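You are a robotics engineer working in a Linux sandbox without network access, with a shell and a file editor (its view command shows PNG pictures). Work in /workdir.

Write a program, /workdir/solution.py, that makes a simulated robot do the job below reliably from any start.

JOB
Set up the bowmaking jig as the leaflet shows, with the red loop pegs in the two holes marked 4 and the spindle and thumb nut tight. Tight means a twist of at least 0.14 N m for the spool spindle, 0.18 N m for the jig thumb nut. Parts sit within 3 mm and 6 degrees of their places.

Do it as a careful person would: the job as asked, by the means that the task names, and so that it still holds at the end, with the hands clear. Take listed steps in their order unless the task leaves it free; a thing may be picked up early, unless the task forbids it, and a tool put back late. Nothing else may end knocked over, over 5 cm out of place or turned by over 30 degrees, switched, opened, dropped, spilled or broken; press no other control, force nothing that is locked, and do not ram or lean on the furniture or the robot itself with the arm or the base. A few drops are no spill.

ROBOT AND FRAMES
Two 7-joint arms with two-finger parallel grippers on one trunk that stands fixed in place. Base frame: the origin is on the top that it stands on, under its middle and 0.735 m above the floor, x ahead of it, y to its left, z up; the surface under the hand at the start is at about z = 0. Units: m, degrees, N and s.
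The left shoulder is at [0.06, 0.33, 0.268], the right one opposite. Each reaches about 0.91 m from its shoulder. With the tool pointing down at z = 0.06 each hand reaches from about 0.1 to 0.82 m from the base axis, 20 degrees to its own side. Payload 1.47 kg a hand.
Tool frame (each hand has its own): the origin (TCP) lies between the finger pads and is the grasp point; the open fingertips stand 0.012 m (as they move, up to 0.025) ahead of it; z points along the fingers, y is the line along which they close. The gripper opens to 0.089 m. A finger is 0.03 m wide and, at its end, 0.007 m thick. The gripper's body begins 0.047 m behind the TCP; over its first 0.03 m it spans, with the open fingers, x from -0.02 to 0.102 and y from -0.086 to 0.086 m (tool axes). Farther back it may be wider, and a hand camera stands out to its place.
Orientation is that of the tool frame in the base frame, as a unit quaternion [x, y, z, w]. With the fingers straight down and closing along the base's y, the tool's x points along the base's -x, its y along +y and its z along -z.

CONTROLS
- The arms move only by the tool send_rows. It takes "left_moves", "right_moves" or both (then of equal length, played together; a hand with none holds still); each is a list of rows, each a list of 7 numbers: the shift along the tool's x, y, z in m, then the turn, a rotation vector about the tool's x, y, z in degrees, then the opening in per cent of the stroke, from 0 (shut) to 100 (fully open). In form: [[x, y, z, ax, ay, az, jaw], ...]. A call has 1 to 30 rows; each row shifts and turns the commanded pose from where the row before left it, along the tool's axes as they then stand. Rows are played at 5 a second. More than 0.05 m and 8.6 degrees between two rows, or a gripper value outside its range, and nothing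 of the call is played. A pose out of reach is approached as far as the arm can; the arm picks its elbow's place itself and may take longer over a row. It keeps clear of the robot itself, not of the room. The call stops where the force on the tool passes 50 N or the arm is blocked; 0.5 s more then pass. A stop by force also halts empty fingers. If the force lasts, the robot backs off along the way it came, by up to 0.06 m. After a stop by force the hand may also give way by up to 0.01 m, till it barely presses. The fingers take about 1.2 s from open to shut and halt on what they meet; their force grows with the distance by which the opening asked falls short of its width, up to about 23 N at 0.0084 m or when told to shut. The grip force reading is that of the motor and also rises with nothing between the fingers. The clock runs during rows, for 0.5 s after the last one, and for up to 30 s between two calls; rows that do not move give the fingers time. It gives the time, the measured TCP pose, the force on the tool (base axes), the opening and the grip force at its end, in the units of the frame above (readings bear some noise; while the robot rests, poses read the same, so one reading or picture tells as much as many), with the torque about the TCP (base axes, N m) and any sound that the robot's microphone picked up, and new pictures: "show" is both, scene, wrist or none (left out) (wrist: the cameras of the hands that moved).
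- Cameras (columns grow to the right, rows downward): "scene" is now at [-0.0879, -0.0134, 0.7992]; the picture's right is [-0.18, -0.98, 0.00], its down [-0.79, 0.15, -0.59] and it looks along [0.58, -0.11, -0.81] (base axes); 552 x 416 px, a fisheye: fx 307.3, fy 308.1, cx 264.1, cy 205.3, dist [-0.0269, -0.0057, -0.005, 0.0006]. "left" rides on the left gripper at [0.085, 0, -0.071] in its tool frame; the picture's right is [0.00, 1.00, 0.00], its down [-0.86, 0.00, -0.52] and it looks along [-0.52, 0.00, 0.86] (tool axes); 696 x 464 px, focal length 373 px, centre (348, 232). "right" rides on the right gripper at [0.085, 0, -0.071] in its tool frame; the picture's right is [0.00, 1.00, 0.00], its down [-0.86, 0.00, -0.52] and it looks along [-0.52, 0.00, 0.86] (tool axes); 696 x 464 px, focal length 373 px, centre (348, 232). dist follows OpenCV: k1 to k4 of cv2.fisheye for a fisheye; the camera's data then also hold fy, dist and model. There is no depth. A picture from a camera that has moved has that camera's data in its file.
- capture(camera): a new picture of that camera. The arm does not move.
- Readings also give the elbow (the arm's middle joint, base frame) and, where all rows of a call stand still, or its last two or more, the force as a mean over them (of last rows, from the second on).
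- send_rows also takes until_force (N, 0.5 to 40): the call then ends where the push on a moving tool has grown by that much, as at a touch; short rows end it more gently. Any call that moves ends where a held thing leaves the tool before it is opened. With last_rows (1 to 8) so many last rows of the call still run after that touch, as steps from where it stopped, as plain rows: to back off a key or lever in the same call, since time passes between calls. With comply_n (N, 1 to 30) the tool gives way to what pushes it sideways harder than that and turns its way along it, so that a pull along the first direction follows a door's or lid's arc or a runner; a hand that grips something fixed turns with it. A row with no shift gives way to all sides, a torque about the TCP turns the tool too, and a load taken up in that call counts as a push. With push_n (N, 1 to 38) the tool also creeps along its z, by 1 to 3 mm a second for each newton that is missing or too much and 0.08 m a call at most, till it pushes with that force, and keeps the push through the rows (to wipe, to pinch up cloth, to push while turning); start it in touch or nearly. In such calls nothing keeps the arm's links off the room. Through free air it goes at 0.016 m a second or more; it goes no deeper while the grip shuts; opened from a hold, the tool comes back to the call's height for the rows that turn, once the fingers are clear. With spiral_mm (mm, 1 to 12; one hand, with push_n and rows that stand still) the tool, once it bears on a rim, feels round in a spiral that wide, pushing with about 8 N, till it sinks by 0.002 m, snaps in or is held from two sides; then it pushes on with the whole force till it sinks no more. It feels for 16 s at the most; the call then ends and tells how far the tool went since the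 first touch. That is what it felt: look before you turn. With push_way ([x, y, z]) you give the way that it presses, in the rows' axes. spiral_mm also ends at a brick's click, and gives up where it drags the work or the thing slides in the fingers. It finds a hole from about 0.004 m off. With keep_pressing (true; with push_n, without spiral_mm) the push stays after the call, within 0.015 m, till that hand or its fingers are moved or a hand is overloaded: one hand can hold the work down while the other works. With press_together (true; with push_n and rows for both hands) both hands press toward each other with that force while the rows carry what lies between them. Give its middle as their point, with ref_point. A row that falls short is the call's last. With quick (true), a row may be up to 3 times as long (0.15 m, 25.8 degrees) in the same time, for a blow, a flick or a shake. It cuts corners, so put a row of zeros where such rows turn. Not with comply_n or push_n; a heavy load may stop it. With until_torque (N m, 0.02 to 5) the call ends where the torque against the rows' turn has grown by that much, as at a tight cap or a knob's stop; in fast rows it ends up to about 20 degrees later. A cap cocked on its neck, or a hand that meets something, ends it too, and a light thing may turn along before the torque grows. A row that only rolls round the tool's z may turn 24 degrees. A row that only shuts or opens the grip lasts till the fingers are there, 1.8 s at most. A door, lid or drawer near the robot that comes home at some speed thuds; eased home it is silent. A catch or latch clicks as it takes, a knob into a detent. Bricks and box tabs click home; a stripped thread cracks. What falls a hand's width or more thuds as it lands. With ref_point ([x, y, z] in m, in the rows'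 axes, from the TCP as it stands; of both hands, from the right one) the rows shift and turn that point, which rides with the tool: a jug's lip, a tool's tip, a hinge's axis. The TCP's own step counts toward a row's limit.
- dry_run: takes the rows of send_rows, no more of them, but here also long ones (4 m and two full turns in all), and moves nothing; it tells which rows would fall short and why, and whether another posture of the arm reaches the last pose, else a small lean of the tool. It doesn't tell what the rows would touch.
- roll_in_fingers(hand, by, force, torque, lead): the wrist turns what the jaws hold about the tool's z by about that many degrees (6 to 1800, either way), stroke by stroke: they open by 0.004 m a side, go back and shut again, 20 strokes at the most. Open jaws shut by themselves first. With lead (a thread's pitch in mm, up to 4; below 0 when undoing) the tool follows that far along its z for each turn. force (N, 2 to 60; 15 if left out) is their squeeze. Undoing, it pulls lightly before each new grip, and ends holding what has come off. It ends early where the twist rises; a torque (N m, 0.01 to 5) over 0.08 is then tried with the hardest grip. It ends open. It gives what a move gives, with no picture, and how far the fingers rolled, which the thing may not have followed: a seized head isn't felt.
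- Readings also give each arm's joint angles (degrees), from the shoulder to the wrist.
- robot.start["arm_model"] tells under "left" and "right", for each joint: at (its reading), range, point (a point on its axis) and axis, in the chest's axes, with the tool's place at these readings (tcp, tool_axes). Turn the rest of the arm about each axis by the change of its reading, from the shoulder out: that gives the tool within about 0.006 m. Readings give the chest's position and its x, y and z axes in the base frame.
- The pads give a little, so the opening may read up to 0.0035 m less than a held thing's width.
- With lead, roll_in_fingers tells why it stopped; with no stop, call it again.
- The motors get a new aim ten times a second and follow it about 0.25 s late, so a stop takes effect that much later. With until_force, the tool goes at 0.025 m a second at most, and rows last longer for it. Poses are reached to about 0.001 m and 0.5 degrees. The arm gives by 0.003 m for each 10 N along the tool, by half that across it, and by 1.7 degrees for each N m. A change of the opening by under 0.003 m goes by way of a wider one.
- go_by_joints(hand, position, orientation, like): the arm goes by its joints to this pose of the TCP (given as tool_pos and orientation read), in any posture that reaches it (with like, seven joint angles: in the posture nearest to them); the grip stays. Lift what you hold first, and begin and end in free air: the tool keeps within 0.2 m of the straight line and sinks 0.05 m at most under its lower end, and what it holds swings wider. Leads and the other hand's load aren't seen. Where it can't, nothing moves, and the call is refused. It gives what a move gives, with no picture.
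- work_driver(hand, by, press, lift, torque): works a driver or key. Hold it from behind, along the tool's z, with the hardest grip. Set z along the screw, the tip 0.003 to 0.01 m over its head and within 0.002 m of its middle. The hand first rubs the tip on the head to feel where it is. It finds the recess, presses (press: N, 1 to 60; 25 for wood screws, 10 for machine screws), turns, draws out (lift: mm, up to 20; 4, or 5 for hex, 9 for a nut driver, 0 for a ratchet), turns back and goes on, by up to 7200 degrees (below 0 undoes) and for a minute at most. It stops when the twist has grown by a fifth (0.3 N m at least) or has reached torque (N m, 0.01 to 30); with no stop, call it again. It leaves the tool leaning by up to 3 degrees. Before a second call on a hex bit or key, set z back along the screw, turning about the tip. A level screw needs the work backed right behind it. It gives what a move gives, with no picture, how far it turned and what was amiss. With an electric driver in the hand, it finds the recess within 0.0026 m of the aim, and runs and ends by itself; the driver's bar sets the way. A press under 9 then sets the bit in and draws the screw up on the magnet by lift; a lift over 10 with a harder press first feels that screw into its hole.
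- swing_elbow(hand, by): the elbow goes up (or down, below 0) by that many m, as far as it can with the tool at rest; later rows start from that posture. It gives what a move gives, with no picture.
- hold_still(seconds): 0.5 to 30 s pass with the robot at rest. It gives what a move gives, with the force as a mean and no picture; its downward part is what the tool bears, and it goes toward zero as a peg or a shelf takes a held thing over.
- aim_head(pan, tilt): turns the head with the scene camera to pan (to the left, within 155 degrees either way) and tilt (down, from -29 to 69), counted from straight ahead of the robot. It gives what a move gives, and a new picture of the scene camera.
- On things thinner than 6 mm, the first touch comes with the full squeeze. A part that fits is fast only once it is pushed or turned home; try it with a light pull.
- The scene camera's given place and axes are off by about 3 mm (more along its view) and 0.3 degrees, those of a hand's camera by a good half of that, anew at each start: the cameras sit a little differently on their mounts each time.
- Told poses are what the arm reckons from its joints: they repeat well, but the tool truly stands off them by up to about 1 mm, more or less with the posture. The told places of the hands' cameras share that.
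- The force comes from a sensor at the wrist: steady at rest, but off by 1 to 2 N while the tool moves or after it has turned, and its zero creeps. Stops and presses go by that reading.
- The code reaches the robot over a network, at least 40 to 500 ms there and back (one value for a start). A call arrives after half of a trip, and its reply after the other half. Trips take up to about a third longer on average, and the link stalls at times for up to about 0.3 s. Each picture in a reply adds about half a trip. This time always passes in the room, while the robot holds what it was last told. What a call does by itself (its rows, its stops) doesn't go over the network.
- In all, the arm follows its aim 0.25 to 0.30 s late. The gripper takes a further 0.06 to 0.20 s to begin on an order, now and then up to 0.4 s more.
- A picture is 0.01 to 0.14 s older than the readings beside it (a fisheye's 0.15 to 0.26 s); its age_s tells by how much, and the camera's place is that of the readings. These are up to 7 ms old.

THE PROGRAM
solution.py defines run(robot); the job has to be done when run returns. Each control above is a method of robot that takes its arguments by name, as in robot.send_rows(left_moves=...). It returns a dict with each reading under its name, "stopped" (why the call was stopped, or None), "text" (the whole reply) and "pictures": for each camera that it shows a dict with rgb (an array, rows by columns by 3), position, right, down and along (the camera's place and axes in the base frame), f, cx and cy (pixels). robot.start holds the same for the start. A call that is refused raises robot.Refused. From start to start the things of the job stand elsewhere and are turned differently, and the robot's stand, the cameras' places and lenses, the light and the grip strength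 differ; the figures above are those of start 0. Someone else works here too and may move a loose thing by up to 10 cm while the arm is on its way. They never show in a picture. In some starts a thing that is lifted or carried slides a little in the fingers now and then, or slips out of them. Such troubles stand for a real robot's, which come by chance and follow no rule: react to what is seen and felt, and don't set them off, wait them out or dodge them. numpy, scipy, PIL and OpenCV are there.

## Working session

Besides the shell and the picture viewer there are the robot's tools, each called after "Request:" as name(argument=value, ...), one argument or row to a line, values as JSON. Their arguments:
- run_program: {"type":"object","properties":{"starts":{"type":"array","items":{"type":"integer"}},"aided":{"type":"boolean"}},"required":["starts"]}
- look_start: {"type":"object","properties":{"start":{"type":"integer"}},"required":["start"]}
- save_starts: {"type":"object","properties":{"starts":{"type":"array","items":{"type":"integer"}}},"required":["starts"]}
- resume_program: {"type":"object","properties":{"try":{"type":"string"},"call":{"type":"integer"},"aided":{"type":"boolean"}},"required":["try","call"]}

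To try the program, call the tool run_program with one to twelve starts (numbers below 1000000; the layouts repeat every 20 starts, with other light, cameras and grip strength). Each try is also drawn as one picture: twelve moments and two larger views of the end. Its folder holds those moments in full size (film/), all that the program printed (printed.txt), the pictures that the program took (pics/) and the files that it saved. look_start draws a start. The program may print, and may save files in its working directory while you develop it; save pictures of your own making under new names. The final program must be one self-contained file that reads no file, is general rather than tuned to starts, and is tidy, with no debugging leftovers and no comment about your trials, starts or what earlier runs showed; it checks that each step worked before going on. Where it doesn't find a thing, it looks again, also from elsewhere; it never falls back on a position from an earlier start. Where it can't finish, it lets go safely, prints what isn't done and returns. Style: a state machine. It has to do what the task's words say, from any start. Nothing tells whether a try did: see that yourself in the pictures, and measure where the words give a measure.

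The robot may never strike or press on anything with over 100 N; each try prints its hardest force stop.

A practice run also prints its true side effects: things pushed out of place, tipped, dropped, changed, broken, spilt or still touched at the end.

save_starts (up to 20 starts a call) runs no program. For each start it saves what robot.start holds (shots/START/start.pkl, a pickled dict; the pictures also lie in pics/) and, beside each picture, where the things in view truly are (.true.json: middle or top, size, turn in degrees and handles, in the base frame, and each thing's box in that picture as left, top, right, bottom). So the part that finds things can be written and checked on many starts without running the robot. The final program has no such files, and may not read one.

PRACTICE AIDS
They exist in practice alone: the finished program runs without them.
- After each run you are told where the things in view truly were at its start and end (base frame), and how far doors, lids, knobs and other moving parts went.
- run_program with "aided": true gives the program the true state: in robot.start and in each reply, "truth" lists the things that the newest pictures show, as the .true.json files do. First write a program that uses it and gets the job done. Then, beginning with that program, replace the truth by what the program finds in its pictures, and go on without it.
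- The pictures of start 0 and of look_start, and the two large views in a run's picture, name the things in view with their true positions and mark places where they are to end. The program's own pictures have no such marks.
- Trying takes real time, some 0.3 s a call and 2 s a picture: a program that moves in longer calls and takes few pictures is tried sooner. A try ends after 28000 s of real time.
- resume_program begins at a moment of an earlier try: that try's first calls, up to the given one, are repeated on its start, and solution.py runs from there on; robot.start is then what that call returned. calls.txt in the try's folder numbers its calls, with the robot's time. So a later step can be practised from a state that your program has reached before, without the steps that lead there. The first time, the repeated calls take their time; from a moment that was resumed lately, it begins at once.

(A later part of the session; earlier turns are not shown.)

View /tmp/e145.png

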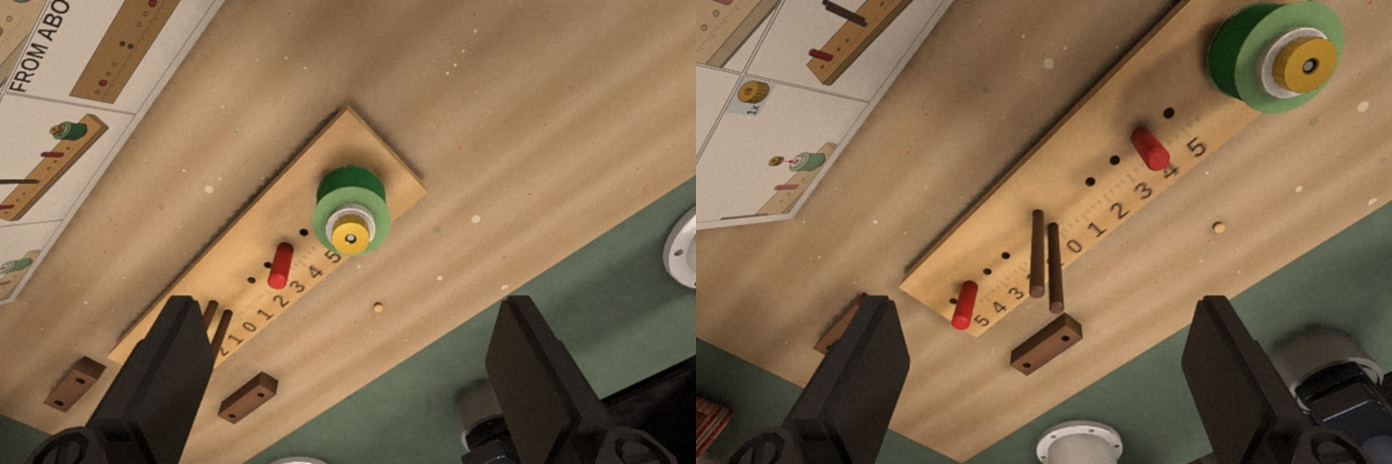

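Request:
run_program(
  starts=[152,153,154,155,156,157,158,159,4206,7311,90014,31337],
)

```text
start 152: the program ran to its end; ended at 1332 s after 470 calls; force stops 0; side effects: none; picture: runs/030_start152/film.png
truly, at the start (base frame, m): tall dowel middle [0.481, 0.41, 0.072], turned -90.0 degrees; tall dowel middle [0.481, 0.35, 0.072], turned -90.0 degrees; loop peg middle [0.311, 0.28, 0.047], turned -90.0 degrees; loop peg middle [0.311, 0.22, 0.047], turned -90.0 degrees; wide ribbon spool middle [0.364, -0.288, 0.03], turned 163.0 degrees; tension washer middle [0.269, -0.023, 0.014], turned -20.0 degrees; spool spindle middle [0.37, -0.193, 0.047], turned -126.0 degrees; jig thumb nut middle [0.322, 0.08, 0.015], turned 158.0 degrees; bowmaking jig middle [0.431, 0.09, 0.027], turned -90.0 degrees; leaflet middle [0.684, 0.09, 0.142], turned -90.0 degrees; jig project board middle [0.498, 0.09, 0.015], turned -90.0 degrees
truly, at the end (base frame, m): tall dowel middle [0.439, 0.129, 0.078], turned -105.0 degrees; tall dowel middle [0.421, 0.13, 0.078], turned -90.0 degrees; loop peg middle [0.431, 0.232, 0.053], turned -76.0 degrees; loop peg middle [0.43, 0.028, 0.053], turned -60.0 degrees; wide ribbon spool middle [0.429, -0.054, 0.071], turned 148.0 degrees; tension washer middle [0.43, -0.055, 0.097], turned -70.0 degrees; jig thumb nut middle [0.429, -0.055, 0.107], turned 62.0 degrees; bowmaking jig middle [0.43, 0.09, 0.027], turned -90.0 degrees; jig project board middle [0.498, 0.09, 0.015], turned -90.0 degrees; leaflet middle [0.684, 0.09, 0.142], turned -90.0 degrees
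Done: first dowel in its centre hole.
Done: second dowel in its centre hole.
Done: first loop peg in a hole marked 4.
Done: second loop peg in a hole marked 4.
The spindle stands a twist of 0.21 N m.
Done: spindle tight on the stud.
Done: spool on the spindle.
Done: washer on the spool.
The thumb nut stands a twist of 0.25 N m.
Done: thumb nut tight on the spindle.
The jig is set up.

start 153: the program ran to its end; ended at 1189 s after 458 calls; force stops 0; side effects: none; picture: runs/030_start153/film.png
truly, at the start (base frame, m): tall dowel middle [0.43, 0.31, 0.072], turned -90.0 degrees; tall dowel middle [0.43, 0.25, 0.072], turned -90.0 degrees; loop peg middle [0.26, 0.18, 0.047], turned -90.0 degrees; loop peg middle [0.26, 0.12, 0.047], turned -90.0 degrees; wide ribbon spool middle [0.179, -0.07, 0.03], turned 85.0 degrees; tension washer middle [0.236, -0.2, 0.014], turned -2.0 degrees; spool spindle middle [0.361, -0.394, 0.047], turned -9.0 degrees; jig thumb nut middle [0.185, 0.008, 0.015], turned 118.0 degrees; bowmaking jig middle [0.38, -0.01, 0.027], turned -90.0 degrees; jig project board middle [0.448, -0.01, 0.015], turned -90.0 degrees; leaflet middle [0.634, -0.01, 0.142], turned -90.0 degrees
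truly, at the end (base frame, m): tall dowel middle [0.389, 0.029, 0.078], turned -90.0 degrees; tall dowel middle [0.372, 0.03, 0.078], turned -75.0 degrees; loop peg middle [0.381, 0.131, 0.053], turned -60.0 degrees; loop peg middle [0.38, -0.072, 0.053], turned -148.0 degrees; wide ribbon spool middle [0.381, -0.156, 0.071], turned 21.0 degrees; tension washer middle [0.38, -0.155, 0.097], turned -37.0 degrees; spool spindle middle [0.38, -0.155, 0.074], turned 6.0 degrees; jig thumb nut middle [0.38, -0.155, 0.107], turned 21.0 degrees; thin jute mesh roll middle [0.588, 0.57, 0.031], turned 0.0 degrees
Done: first dowel in its centre hole.
Done: second dowel in its centre hole.
Done: first loop peg in a hole marked 4.
Done: second loop peg in a hole marked 4.
The spindle stands a twist of 0.21 N m.
Done: spindle tight on the stud.
Done: spool on the spindle.
Done: washer on the spool.
The thumb nut stands a twist of 0.25 N m.
Done: thumb nut tight on the spindle.
The jig is set up.

start 154: the program ran to its end; ended at 1285 s after 490 calls; force stops 0; side effects: none; picture: runs/030_start154/film.png
truly, at the start (base frame, m): tall dowel middle [0.48, 0.26, 0.072], turned -90.0 degrees; tall dowel middle [0.48, 0.2, 0.072], turned -90.0 degrees; loop peg middle [0.31, 0.13, 0.047], turned -90.0 degrees; loop peg middle [0.31, 0.07, 0.047], turned -90.0 degrees; wide ribbon spool middle [0.255, -0.241, 0.03], turned 177.0 degrees; tension washer middle [0.222, -0.152, 0.014], turned -134.0 degrees; spool spindle middle [0.523, -0.035, 0.047], turned 92.0 degrees; jig thumb nut middle [0.334, -0.277, 0.015], turned -6.0 degrees; bowmaking jig middle [0.43, -0.06, 0.027], turned -90.0 degrees; jig project board middle [0.498, -0.06, 0.015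], turned -90.0 degrees; leaflet middle [0.684, -0.06, 0.142], turned -90.0 degrees
truly, at the end (base frame, m): tall dowel middle [0.439, -0.02, 0.078], turned -76.0 degrees; tall dowel middle [0.421, -0.02, 0.078], turned -76.0 degrees; loop peg middle [0.43, 0.081, 0.053], turned -45.0 degrees; loop peg middle [0.43, -0.121, 0.053], turned -150.0 degrees; wide ribbon spool middle [0.431, -0.205, 0.071], turned 148.0 degrees; tension washer middle [0.43, -0.205, 0.097], turned 175.0 degrees; spool spindle middle [0.43, -0.205, 0.074], turned 62.0 degrees; jig thumb nut middle [0.43, -0.205, 0.107], turned -22.0 degrees; thin jute mesh roll middle [0.638, 0.52, 0.031], turned 0.0 degrees
Done: first dowel in its centre hole.
Done: second dowel in its centre hole.
Done: first loop peg in a hole marked 4.
Done: second loop peg in a hole marked 4.
The spindle stands a twist of 0.21 N m.
Done: spindle tight on the stud.
Done: spool on the spindle.
Done: washer on the spool.
The thumb nut stands a twist of 0.25 N m.
Done: thumb nut tight on the spindle.
The jig is set up.

start 155: the program ran to its end; ended at 1201 s after 465 calls; force stops 0; side effects: none; picture: runs/030_start155/film.png
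truly, at the start (base frame, m): tall dowel middle [0.481, 0.26, 0.072], turned -90.0 degrees; tall dowel middle [0.481, 0.2, 0.072], turned -90.0 degrees; loop peg middle [0.311, 0.13, 0.047], turned -90.0 degrees; loop peg middle [0.311, 0.07, 0.047], turned -90.0 degrees; wide ribbon spool middle [0.397, -0.303, 0.03], turned 89.0 degrees; tension washer middle [0.217, 0.023, 0.014], turned 2.0 degrees; spool spindle middle [0.217, -0.216, 0.047], turned 161.0 degrees; jig thumb nut middle [0.533, -0.188, 0.015], turned 162.0 degrees; bowmaking jig middle [0.43, -0.06, 0.027], turned -90.0 degrees; jig project board middle [0.498, -0.06, 0.015], turned -90.0 degrees; leaflet middle [0.684, -0.06, 0.142], turned -90.0 degrees
truly, at the end (base frame, m): tall dowel middle [0.439, -0.02, 0.078], turned -76.0 degrees; tall dowel middle [0.421, -0.02, 0.078], turned -76.0 degrees; loop peg middle [0.43, 0.082, 0.053], turned -46.0 degrees; loop peg middle [0.43, -0.122, 0.053], turned -150.0 degrees; wide ribbon spool middle [0.431, -0.205, 0.071], turned 84.0 degrees; tension washer middle [0.43, -0.205, 0.097], turned -63.0 degrees; spool spindle middle [0.43, -0.205, 0.074], turned -153.0 degrees; jig thumb nut middle [0.43, -0.205, 0.107], turned 7.0 degrees; thin jute mesh roll middle [0.638, 0.52, 0.031], turned 0.0 degrees
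Done: first dowel in its centre hole.
Done: second dowel in its centre hole.
Done: first loop peg in a hole marked 4.
Done: second loop peg in a hole marked 4.
The spindle stands a twist of 0.21 N m.
Done: spindle tight on the stud.
Done: spool on the spindle.
Done: washer on the spool.
The thumb nut stands a twist of 0.25 N m.
Done: thumb nut tight on the spindle.
The jig is set up.

start 156: the program ran to its end; ended at 1183 s after 456 calls; force stops 0; side effects: none; picture: runs/030_start156/film.png
truly, at the start (base frame, m): tall dowel middle [0.431, 0.41, 0.072], turned -90.0 degrees; tall dowel middle [0.431, 0.35, 0.072], turned -90.0 degrees; loop peg middle [0.261, 0.28, 0.047], turned -90.0 degrees; loop peg middle [0.261, 0.22, 0.047], turned -90.0 degrees; wide ribbon spool middle [0.185, -0.136, 0.03], turned -99.0 degrees; tension washer middle [0.255, 0.361, 0.014], turned -112.0 degrees; spool spindle middle [0.499, -0.102, 0.047], turned -76.0 degrees; jig thumb nut middle [0.193, 0.193, 0.015], turned -56.0 degrees; leaflet middle [0.634, 0.09, 0.142], turned -90.0 degrees; bowmaking jig middle [0.381, 0.09, 0.027], turned -90.0 degrees; jig project board middle [0.448, 0.09, 0.015], turned -90.0 degrees; thin jute mesh roll middle [0.588, 0.67, 0.031], turned 0.0 degrees
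truly, at the end (base frame, m): tall dowel middle [0.39, 0.129, 0.078], turned -105.0 degrees; tall dowel middle [0.371, 0.129, 0.078], turned -90.0 degrees; loop peg middle [0.38, 0.231, 0.053], turned -77.0 degrees; loop peg middle [0.381, 0.028, 0.053], turned -60.0 degrees; wide ribbon spool middle [0.382, -0.055, 0.071], turned -158.0 degrees; tension washer middle [0.38, -0.056, 0.097], turned 174.0 degrees; jig thumb nut middle [0.381, -0.055, 0.107], turned -103.0 degrees; bowmaking jig middle [0.381, 0.09, 0.027], turned -90.0 degrees; leaflet middle [0.634, 0.09, 0.142], turned -90.0 degrees; jig project board middle [0.448, 0.09, 0.015], turned -90.0 degrees; thin jute mesh roll middle [0.588, 0.67, 0.031], turned 0.0 degrees
Done: first dowel in its centre hole.
Done: second dowel in its centre hole.
Done: first loop peg in a hole marked 4.
Done: second loop peg in a hole marked 4.
The spindle stands a twist of 0.21 N m.
Done: spindle tight on the stud.
Done: spool on the spindle.
Done: washer on the spool.
The thumb nut stands a twist of 0.25 N m.
Done: thumb nut tight on the spindle.
The jig is set up.

start 157: the program ran to its end; ended at 1282 s after 543 calls; force stops 0; side effects: none; picture: runs/030_start157/film.png
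truly, at the start (base frame, m): tall dowel middle [0.431, 0.31, 0.072], turned -90.0 degrees; tall dowel middle [0.431, 0.25, 0.072], turned -90.0 degrees; loop peg middle [0.261, 0.18, 0.047], turned -90.0 degrees; loop peg middle [0.261, 0.12, 0.047], turned -90.0 degrees; wide ribbon spool middle [0.215, -0.254, 0.03], turned 105.0 degrees; tension washer middle [0.493, -0.139, 0.014], turned 178.0 degrees; spool spindle middle [0.386, -0.279, 0.047], turned -173.0 degrees; jig thumb nut middle [0.344, -0.232, 0.015], turned -175.0 degrees; bowmaking jig middle [0.38, -0.01, 0.027], turned -90.0 degrees; leaflet middle [0.634, -0.01, 0.142], turned -90.0 degrees; jig project board middle [0.448, -0.01, 0.015], turned -90.0 degrees
truly, at the end (base frame, m): tall dowel middle [0.389, 0.029, 0.078], turned -99.0 degrees; tall dowel middle [0.371, 0.03, 0.078], turned -77.0 degrees; loop peg middle [0.38, 0.131, 0.053], turned -59.0 degrees; loop peg middle [0.38, -0.072, 0.053], turned -150.0 degrees; wide ribbon spool middle [0.38, -0.156, 0.071], turned 115.0 degrees; tension washer middle [0.38, -0.155, 0.097], turned 72.0 degrees; spool spindle middle [0.379, -0.155, 0.074], turned 169.0 degrees; jig thumb nut middle [0.379, -0.155, 0.107], turned -124.0 degrees; thin jute mesh roll middle [0.588, 0.57, 0.031], turned 0.0 degrees
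Done: first dowel in its centre hole.
Done: second dowel in its centre hole.
Done: first loop peg in a hole marked 4.
Done: second loop peg in a hole marked 4.
The spindle stands a twist of 0.21 N m.
Done: spindle tight on the stud.
Done: spool on the spindle.
Done: washer on the spool.
The thumb nut stands a twist of 0.25 N m.
Done: thumb nut tight on the spindle.
The jig is set up.

start 158: the program ran to its end; ended at 1261 s after 453 calls; force stops 0; side effects: none; picture: runs/030_start158/film.png
truly, at the start (base frame, m): tall dowel middle [0.48, 0.36, 0.072], turned -90.0 degrees; tall dowel middle [0.48, 0.3, 0.072], turned -90.0 degrees; loop peg middle [0.31, 0.23, 0.047], turned -90.0 degrees; loop peg middle [0.31, 0.17, 0.047], turned -90.0 degrees; wide ribbon spool middle [0.245, -0.224, 0.03], turned -106.0 degrees; tension washer middle [0.534, -0.177, 0.014], turned 46.0 degrees; spool spindle middle [0.436, -0.207, 0.047], turned -180.0 degrees; jig thumb nut middle [0.498, -0.309, 0.015], turned -143.0 degrees; bowmaking jig middle [0.43, 0.04, 0.027], turned -90.0 degrees; jig project board middle [0.498, 0.04, 0.015], turned -90.0 degrees; leaflet middle [0.684, 0.04, 0.142], turned -90.0 degrees
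truly, at the end (base frame, m): tall dowel middle [0.439, 0.08, 0.078], turned -90.0 degrees; tall dowel middle [0.421, 0.08, 0.078], turned -90.0 degrees; loop peg middle [0.43, 0.181, 0.053], turned -75.0 degrees; loop peg middle [0.43, -0.022, 0.053], turned -60.0 degrees; wide ribbon spool middle [0.431, -0.105, 0.071], turned -50.0 degrees; tension washer middle [0.431, -0.105, 0.097], turned -34.0 degrees; spool spindle middle [0.43, -0.105, 0.074], turned 165.0 degrees; jig thumb nut middle [0.43, -0.105, 0.107], turned -168.0 degrees; thin jute mesh roll middle [0.638, 0.62, 0.031], turned 0.0 degrees; bowmaking jig middle [0.43, 0.04, 0.027], turned -90.0 degrees
Done: first dowel in its centre hole.
Done: second dowel in its centre hole.
Done: first loop peg in a hole marked 4.
Done: second loop peg in a hole marked 4.
The spindle stands a twist of 0.21 N m.
Done: spindle tight on the stud.
Done: spool on the spindle.
Done: washer on the spool.
The thumb nut stands a twist of 0.25 N m.
Done: thumb nut tight on the spindle.
The jig is set up.

start 159: the program ran to its end; ended at 1214 s after 495 calls; force stops 0; side effects: none; picture: runs/030_start159/film.png
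truly, at the start (base frame, m): tall dowel middle [0.431, 0.26, 0.072], turned -90.0 degrees; tall dowel middle [0.431, 0.2, 0.072], turned -90.0 degrees; loop peg middle [0.261, 0.13, 0.047], turned -90.0 degrees; loop peg middle [0.261, 0.07, 0.047], turned -90.0 degrees; wide ribbon spool middle [0.217, -0.046, 0.03], turned -44.0 degrees; tension washer middle [0.252, -0.278, 0.014], turned -36.0 degrees; spool spindle middle [0.302, -0.412, 0.047], turned 28.0 degrees; jig thumb nut middle [0.25, -0.385, 0.015], turned -149.0 degrees; bowmaking jig middle [0.38, -0.06, 0.027], turned -90.0 degrees; jig project board middle [0.448, -0.06, 0.015], turned -90.0 degrees; leaflet middle [0.634, -0.06, 0.142], turned -90.0 degrees
truly, at the end (base frame, m): tall dowel middle [0.389, -0.02, 0.078], turned -76.0 degrees; tall dowel middle [0.371, -0.02, 0.078], turned -74.0 degrees; loop peg middle [0.38, 0.082, 0.053], turned -45.0 degrees; loop peg middle [0.38, -0.121, 0.053], turned -150.0 degrees; wide ribbon spool middle [0.38, -0.205, 0.071], turned -111.0 degrees; tension washer middle [0.379, -0.205, 0.097], turned 18.0 degrees; spool spindle middle [0.379, -0.205, 0.074], turned 42.0 degrees; jig thumb nut middle [0.379, -0.205, 0.107], turned -165.0 degrees; thin jute mesh roll middle [0.588, 0.52, 0.031], turned 0.0 degrees
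Done: first dowel in its centre hole.
Done: second dowel in its centre hole.
Done: first loop peg in a hole marked 4.
Done: second loop peg in a hole marked 4.
The spindle stands a twist of 0.21 N m.
Done: spindle tight on the stud.
Done: spool on the spindle.
Done: washer on the spool.
The thumb nut stands a twist of 0.25 N m.
Done: thumb nut tight on the spindle.
The jig is set up.

start 4206: the program ran to its end; ended at 1435 s after 557 calls; force stops 0; side effects: none; picture: runs/030_start4206/film.png
truly, at the start (base frame, m): tall dowel middle [0.43, 0.31, 0.072], turned -90.0 degrees; tall dowel middle [0.43, 0.25, 0.072], turned -90.0 degrees; loop peg middle [0.26, 0.18, 0.047], turned -90.0 degrees; loop peg middle [0.26, 0.12, 0.047], turned -90.0 degrees; wide ribbon spool middle [0.355, -0.275, 0.03], turned 166.0 degrees; tension washer middle [0.265, 0.232, 0.014], turned 6.0 degrees; spool spindle middle [0.088, -0.182, 0.011], turned -138.0 degrees; jig thumb nut middle [0.241, -0.219, 0.015], turned -41.0 degrees; bowmaking jig middle [0.38, -0.01, 0.027], turned -90.0 degrees; jig project board middle [0.448, -0.01, 0.015], turned -90.0 degrees; leaflet middle [0.634, -0.01, 0.142], turned -90.0 degrees
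truly, at the end (base frame, m): tall dowel middle [0.389, 0.03, 0.078], turned -90.0 degrees; tall dowel middle [0.371, 0.03, 0.078], turned -75.0 degrees; loop peg middle [0.38, 0.132, 0.053], turned -60.0 degrees; loop peg middle [0.38, -0.071, 0.053], turned -150.0 degrees; wide ribbon spool middle [0.38, -0.154, 0.071], turned 148.0 degrees; tension washer middle [0.38, -0.154, 0.097], turned -73.0 degrees; spool spindle middle [0.38, -0.155, 0.074], turned -12.0 degrees; jig thumb nut middle [0.38, -0.155, 0.107], turned -1.0 degrees; thin jute mesh roll middle [0.588, 0.57, 0.031], turned 0.0 degrees
Done: first dowel in its centre hole.
Done: second dowel in its centre hole.
Done: first loop peg in a hole marked 4.
Done: second loop peg in a hole marked 4.
SET_DOWN: no way across is clear
The spindle stands a twist of 0.21 N m.
Done: spindle tight on the stud.
Done: spool on the spindle.
Done: washer on the spool.
The thumb nut stands a twist of 0.25 N m.
Done: thumb nut tight on the spindle.
The jig is set up.

start 7311: the program ran to its end; ended at 1283 s after 486 calls; force stops 0; side effects: none; picture: runs/030_start7311/film.png
truly, at the start (base frame, m): tall dowel middle [0.431, 0.36, 0.072], turned -90.0 degrees; tall dowel middle [0.431, 0.3, 0.072], turned -90.0 degrees; loop peg middle [0.261, 0.23, 0.047], turned -90.0 degrees; loop peg middle [0.261, 0.17, 0.047], turned -90.0 degrees; wide ribbon spool middle [0.289, -0.251, 0.03], turned 149.0 degrees; tension washer middle [0.306, -0.338, 0.014], turned -106.0 degrees; spool spindle middle [0.363, -0.302, 0.047], turned 145.0 degrees; jig thumb nut middle [0.156, -0.036, 0.013], turned -45.0 degrees; leaflet middle [0.634, 0.04, 0.142], turned -90.0 degrees; bowmaking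 jig middle [0.381, 0.04, 0.027], turned -90.0 degrees; jig project board middle [0.448, 0.04, 0.015], turned -90.0 degrees
truly, at the end (base frame, m): tall dowel middle [0.389, 0.08, 0.078], turned -90.0 degrees; tall dowel middle [0.371, 0.08, 0.078], turned -90.0 degrees; loop peg middle [0.381, 0.182, 0.053], turned -60.0 degrees; loop peg middle [0.38, -0.021, 0.053], turned -165.0 degrees; wide ribbon spool middle [0.381, -0.105, 0.071], turned 135.0 degrees; tension washer middle [0.38, -0.105, 0.097], turned -108.0 degrees; jig thumb nut middle [0.38, -0.105, 0.107], turned -51.0 degrees; thin jute mesh roll middle [0.588, 0.62, 0.031], turned 0.0 degrees; bowmaking jig middle [0.38, 0.04, 0.027], turned -90.0 degrees
Done: first dowel in its centre hole.
Done: second dowel in its centre hole.
Done: first loop peg in a hole marked 4.
Done: second loop peg in a hole marked 4.
The spindle stands a twist of 0.21 N m.
Done: spindle tight on the stud.
Done: spool on the spindle.
Done: washer on the spool.
The thumb nut stands a twist of 0.25 N m.
Done: thumb nut tight on the spindle.
The jig is set up.

start 90014: the program ran to its end; ended at 1161 s after 470 calls; force stops 0; side effects: none; picture: runs/030_start90014/film.png
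truly, at the start (base frame, m): tall dowel middle [0.48, 0.26, 0.072], turned -90.0 degrees; tall dowel middle [0.48, 0.2, 0.072], turned -90.0 degrees; loop peg middle [0.31, 0.13, 0.047], turned -90.0 degrees; loop peg middle [0.31, 0.07, 0.047], turned -90.0 degrees; wide ribbon spool middle [0.255, -0.241, 0.03], turned 177.0 degrees; tension washer middle [0.222, -0.152, 0.014], turned -134.0 degrees; spool spindle middle [0.523, -0.035, 0.047], turned 92.0 degrees; jig thumb nut middle [0.334, -0.277, 0.015], turned -6.0 degrees; bowmaking jig middle [0.43, -0.06, 0.027], turned -90.0 degrees; jig project board middle [0.498, -0.06, 0.015], turned -90.0 degrees; leaflet middle [0.684, -0.06, 0.142], turned -90.0 degrees
truly, at the end (base frame, m): tall dowel middle [0.44, -0.02, 0.078], turned -78.0 degrees; tall dowel middle [0.422, -0.02, 0.078], turned -77.0 degrees; loop peg middle [0.431, 0.081, 0.053], turned -34.0 degrees; loop peg middle [0.431, -0.122, 0.053], turned -149.0 degrees; wide ribbon spool middle [0.431, -0.205, 0.071], turned -124.0 degrees; tension washer middle [0.431, -0.205, 0.097], turned 180.0 degrees; spool spindle middle [0.43, -0.205, 0.074], turned 61.0 degrees; jig thumb nut middle [0.43, -0.205, 0.107], turned -13.0 degrees; thin jute mesh roll middle [0.638, 0.52, 0.031], turned 0.0 degrees
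Done: first dowel in its centre hole.
Done: second dowel in its centre hole.
Done: first loop peg in a hole marked 4.
Done: second loop peg in a hole marked 4.
The spindle stands a twist of 0.21 N m.
Done: spindle tight on the stud.
Done: spool on the spindle.
Done: washer on the spool.
The thumb nut stands a twist of 0.25 N m.
Done: thumb nut tight on the spindle.
The jig is set up.

start 31337: the program ran to its end; ended at 1377 s after 601 calls; force stops 0; side effects: none; picture: runs/030_start31337/film.png
truly, at the start (base frame, m): tall dowel middle [0.43, 0.31, 0.072], turned -90.0 degrees; tall dowel middle [0.43, 0.25, 0.072], turned -90.0 degrees; loop peg middle [0.26, 0.18, 0.047], turned -90.0 degrees; loop peg middle [0.26, 0.12, 0.047], turned -90.0 degrees; wide ribbon spool middle [0.215, -0.254, 0.03], turned 105.0 degrees; tension washer middle [0.493, -0.139, 0.014], turned 178.0 degrees; spool spindle middle [0.386, -0.279, 0.047], turned -172.0 degrees; jig thumb nut middle [0.344, -0.232, 0.015], turned -175.0 degrees; bowmaking jig middle [0.38, -0.01, 0.027], turned -90.0 degrees; jig project board middle [0.448, -0.01, 0.015], turned -90.0 degrees; leaflet middle [0.634, -0.01, 0.142], turned -90.0 degrees
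truly, at the end (base frame, m): tall dowel middle [0.389, 0.03, 0.078], turned -90.0 degrees; tall dowel middle [0.372, 0.029, 0.078], turned -75.0 degrees; loop peg middle [0.38, 0.131, 0.053], turned -59.0 degrees; loop peg middle [0.38, -0.072, 0.053], turned -150.0 degrees; wide ribbon spool middle [0.381, -0.156, 0.071], turned 13.0 degrees; tension washer middle [0.38, -0.155, 0.097], turned 40.0 degrees; spool spindle middle [0.38, -0.155, 0.074], turned 172.0 degrees; jig thumb nut middle [0.38, -0.155, 0.107], turned -121.0 degrees; thin jute mesh roll middle [0.588, 0.57, 0.031], turned 0.0 degrees
Done: first dowel in its centre hole.
Done: second dowel in its centre hole.
Done: first loop peg in a hole marked 4.
Done: second loop peg in a hole marked 4.
The spindle stands a twist of 0.21 N m.
Done: spindle tight on the stud.
PICK: the fingers did not close on the spool
Done: spool on the spindle.
Done: washer on the spool.
The thumb nut stands a twist of 0.25 N m.
Done: thumb nut tight on the spindle.
The jig is set up.
```

```bash
cd /workdir; md5sum solution.py dev/final_v2.py runs/030_start31337/solution.py runs/029_start140/solution.py; cat runs/030_start31337/printed.txt; grep -n -E "capture|roll_in" runs/030_start31337/calls.txt | awk '{printf "%s %s %s | ", $1,$2,$4} END {print ""}'; ls runs/030_start31337/pics | grep png | tr '\n' ' '
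```

```text
396355027ce6b5edb17803fc9e4576be  solution.py
396355027ce6b5edb17803fc9e4576be  dev/final_v2.py
396355027ce6b5edb17803fc9e4576be  runs/030_start31337/solution.py
396355027ce6b5edb17803fc9e4576be  runs/029_start140/solution.py
Done: first dowel in its centre hole.
Done: second dowel in its centre hole.
Done: first loop peg in a hole marked 4.
Done: second loop peg in a hole marked 4.
The spindle stands a twist of 0.21 N m.
Done: spindle tight on the stud.
PICK: the fingers did not close on the spool
Done: spool on the spindle.
Done: washer on the spool.
The thumb nut stands a twist of 0.25 N m.
Done: thumb nut tight on the spindle.
The jig is set up.
4:4 8.8 capture | 7:7 11.7 capture | 10:10 14.9 capture | 13:13 18.9 capture | 18:18 27.6 capture | 21:21 31.3 capture | 24:24 34.5 capture | 27:27 38.5 capture | 31:31 47.5 capture | 34:34 53.7 capture | 37:37 60.0 capture | 44:44 73.2 capture | 47:47 79.4 capture | 50:50 85.7 capture | 58:58 126.2 capture | 62:62 132.9 capture | 66:66 142.0 capture | 76:76 171.7 capture | 81:81 180.3 capture | 97:97 206.7 capture | 102:102 214.1 capture | 106:106 221.8 capture | 110:110 229.6 capture | 126:126 273.9 capture | 131:131 282.8 capture | 147:147 308.3 capture | 154:154 322.1 capture | 158:158 330.6 capture | 162:162 340.5 capture | 178:178 378.6 capture | 183:183 387.4 capture | 199:199 414.4 capture | 207:207 426.7 capture | 211:211 435.2 capture | 215:215 443.8 capture | 229:229 470.7 capture | 234:234 479.6 capture | 250:250 504.6 capture | 258:258 515.3 capture | 262:262 522.1 capture | 266:266 530.6 capture | 280:280 556.6 capture | 285:285 565.6 capture | 292:292 634.9 roll_in_fingers | 293:293 694.3 roll_in_fingers | 294:294 727.3 roll_in_fingers | 297:297 744.0 roll_in_fingers | 305:305 752.9 capture | 313:313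 767.6 capture | 317:317 774.4 capture | 375:375 798.5 capture | 401:401 853.9 capture | 405:405 860.6 capture | 409:409 868.4 capture | 422:422 892.8 capture | 425:425 896.4 capture | 428:428 899.5 capture | 431:431 903.5 capture | 437:437 914.8 capture | 440:440 918.5 capture | 443:443 921.5 capture | 446:446 924.7 capture | 453:453 949.0 capture | 457:457 955.9 capture | 461:461 963.5 capture | 476:476 995.9 capture | 481:481 1004.9 capture | 495:495 1034.7 capture | 501:501 1042.4 capture | 505:505 1048.9 capture | 510:510 1057.7 capture | 521:521 1079.0 capture | 526:526 1088.0 capture | 542:542 1112.1 capture | 547:547 1118.6 capture | 551:551 1125.3 capture | 555:555 1132.4 capture | 570:570 1156.6 capture | 575:575 1165.3 capture | 582:582 1238.9 roll_in_fingers | 583:583 1300.0 roll_in_fingers | 584:584 1325.2 roll_in_fingers | 585:585 1342.2 roll_in_fingers | 586:586 1354.6 roll_in_fingers | 594:594 1365.4 capture | 599:599 1371.3 capture | 
000_left.png 000_right.png 000_scene.png 005_right.png 008_right.png 012_right.png 016_right.png 022_left.png 026_left.png 029_left.png 033_left.png 038_left.png 042_left.png 046_left.png 055_right.png 059_right.png 063_right.png 073_left.png 078_left.png 083_left.png 096_left.png 102_left.png 120_left.png 126_left.png 130_left.png 135_left.png 154_left.png 160_left.png 177_left.png 185_right.png 189_right.png 194_right.png 212_right.png 217_right.png 235_right.png 243_left.png 247_left.png 252_left.png 267_left.png 272_left.png 289_left.png 297_right.png 302_right.png 306_right.png 321_right.png 326_right.png 350_right.png 358_left.png 363_left.png 421_left.png 448_right.png 453_right.png 457_right.png 470_right.png 473_right.png 476_right.png 479_right.png 486_left.png 489_left.png 492_left.png 495_left.png 502_right.png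 507_right.png 511_right.png 526_right.png 531_right.png 546_right.png 552_right.png 556_right.png 561_right.png 573_right.png 578_right.png 594_right.png 600_right.png 604_right.png 608_right.png 623_right.png 628_right.png 649_right.png 654_right.png 
```

View /workdir/runs/030_start31337/film.png

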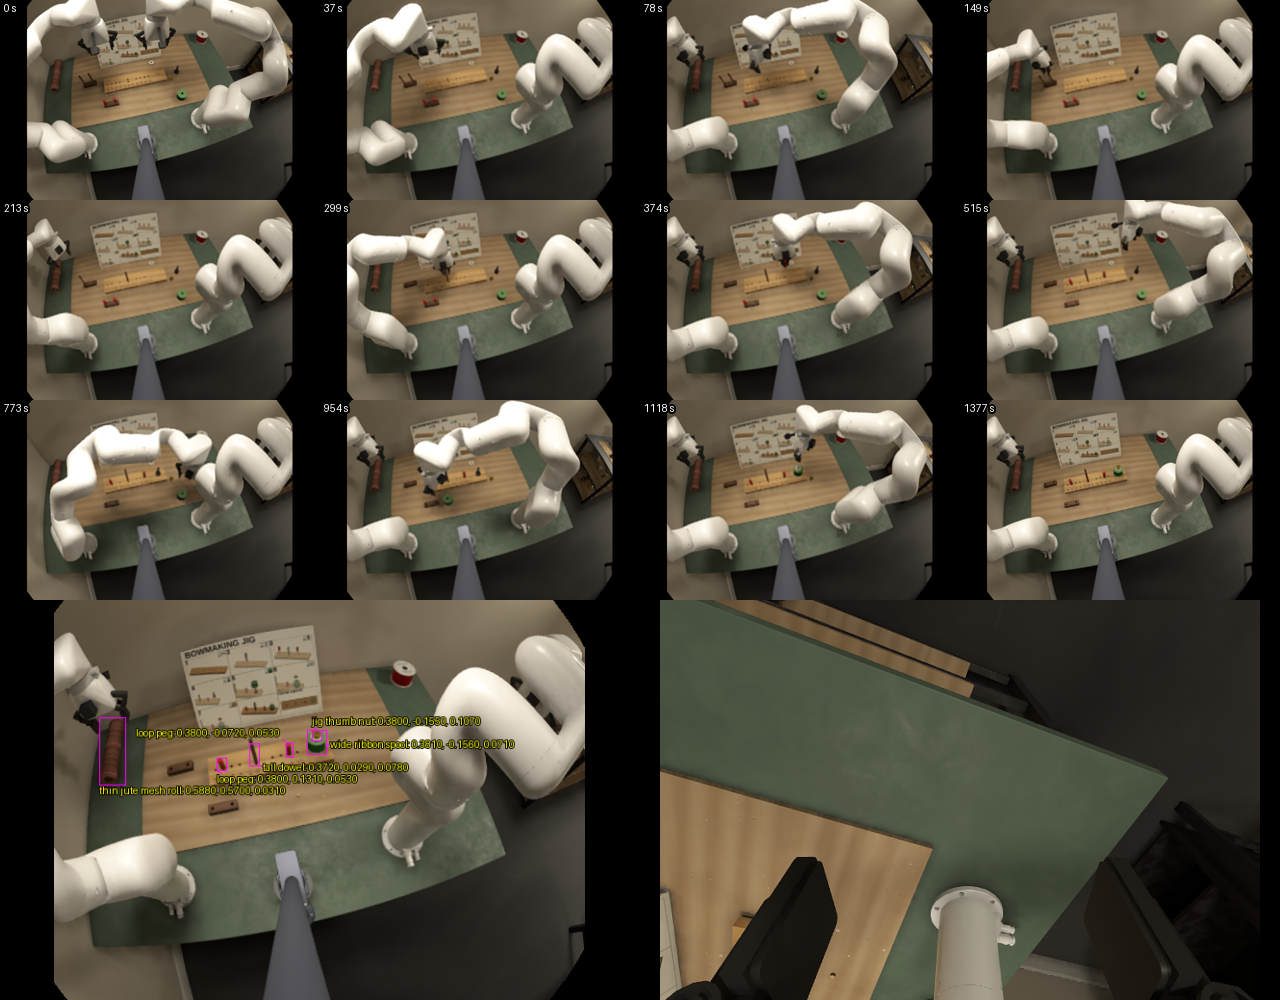

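```bash
cd /workdir; python3 -c "
from PIL import Image, ImageDraw
names=['421_left','448_right','453_right','457_right','479_right','502_right','507_right','511_right','526_right']
o=Image.new('RGB',(1566,1044))
for i,n in enumerate(names):
    x=Image.open(f'runs/030_start31337/pics/{n}.png').convert('RGB').resize((522,348))
    ImageDraw.Draw(x).text((6,6),n,fill=(255,255,0))
    o.paste(x,(522*(i%3),348*(i//3)))
o.save('/tmp/e31337.png')" && sed -n '376,423p' runs/030_start31337/calls.txt | tr '\n' '|'
```

```text
376 802.3 s send_rows|377 805.4 s send_rows|378 806.5 s send_rows|379 807.6 s send_rows|380 808.8 s send_rows|381 809.9 s send_rows|382 811.6 s send_rows|383 813.5 s send_rows|384 814.6 s send_rows|385 816.3 s send_rows|386 816.6 s dry_run|387 817.9 s send_rows|388 828.9 s send_rows|389 831.1 s send_rows|390 833.7 s send_rows|391 835.9 s send_rows|392 837.3 s send_rows|393 839.0 s send_rows|394 841.8 s send_rows|395 844.4 s go_by_joints|396 847.4 s go_by_joints|397 850.3 s go_by_joints|398 850.5 s dry_run|399 852.4 s send_rows|400 853.6 s hold_still|401 853.9 s capture|402 854.4 s dry_run|403 859.2 s send_rows|404 860.4 s hold_still|405 860.6 s capture|406 863.0 s dry_run|407 867.0 s send_rows|408 868.2 s hold_still|409 868.4 s capture|410 871.6 s send_rows|411 875.4 s send_rows|412 876.5 s send_rows|413 877.6 s send_rows|414 878.8 s send_rows|415 880.6 s send_rows|416 882.5 s send_rows|417 884.2 s send_rows|418 886.8 s send_rows|419 889.3 s go_by_joints|420 891.4 s send_rows|421 892.6 s hold_still|422 892.8 s capture|423 895.0 s go_by_joints|
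```

View /tmp/e31337.png

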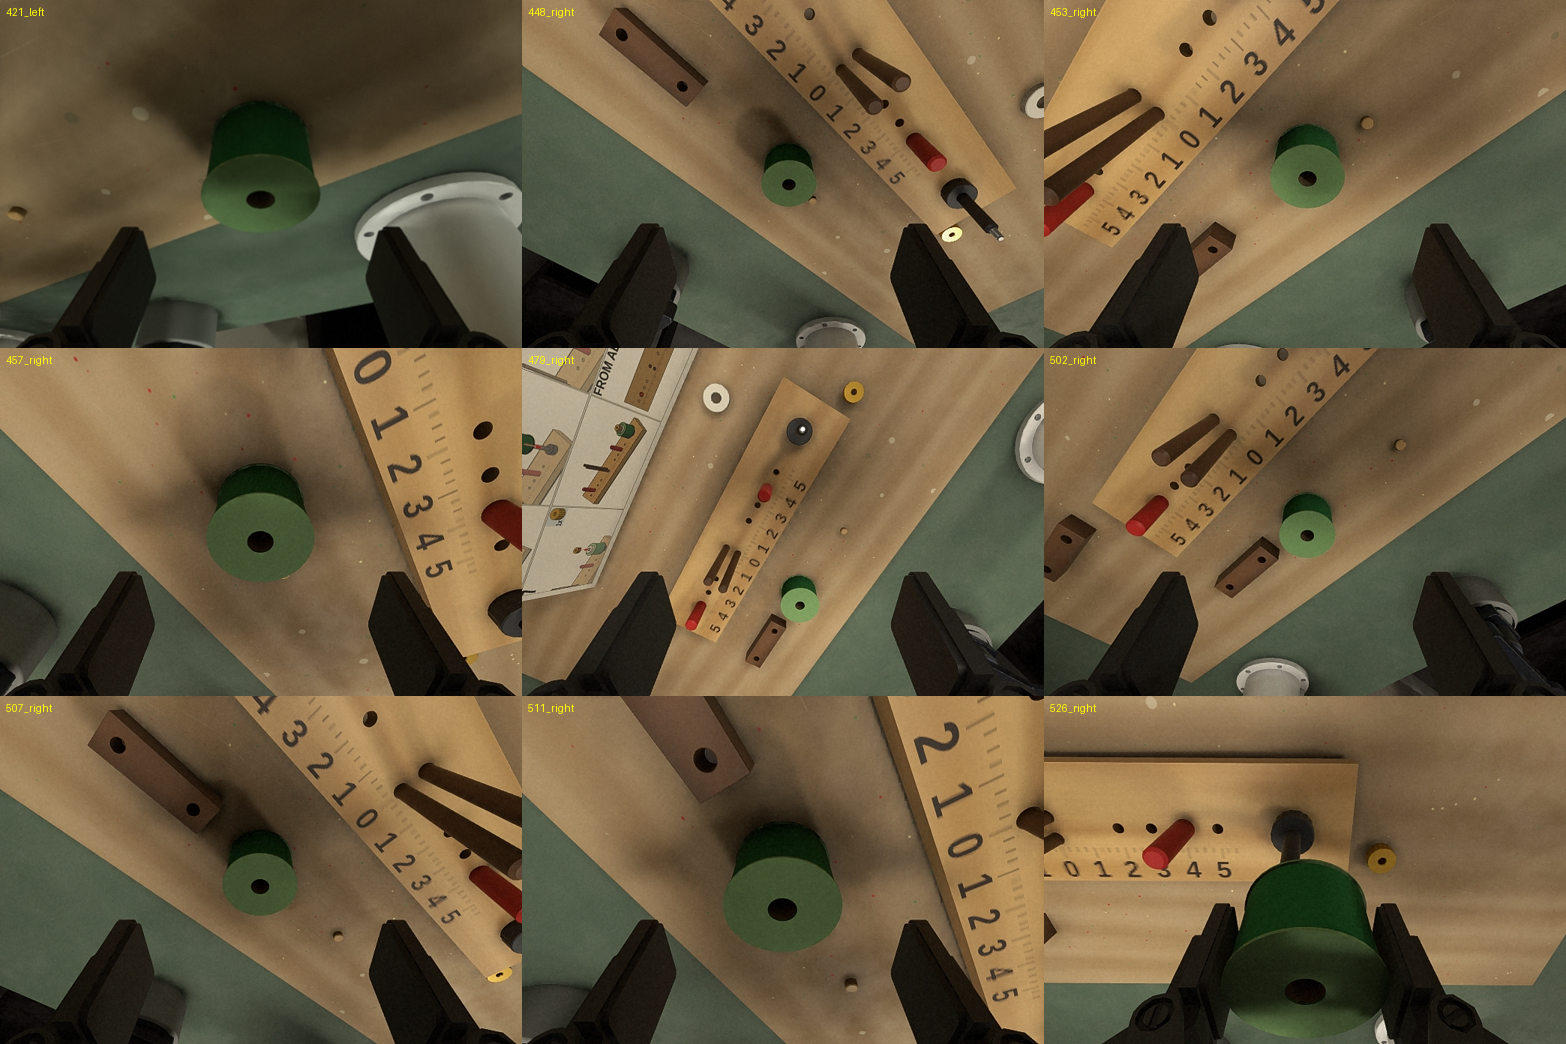

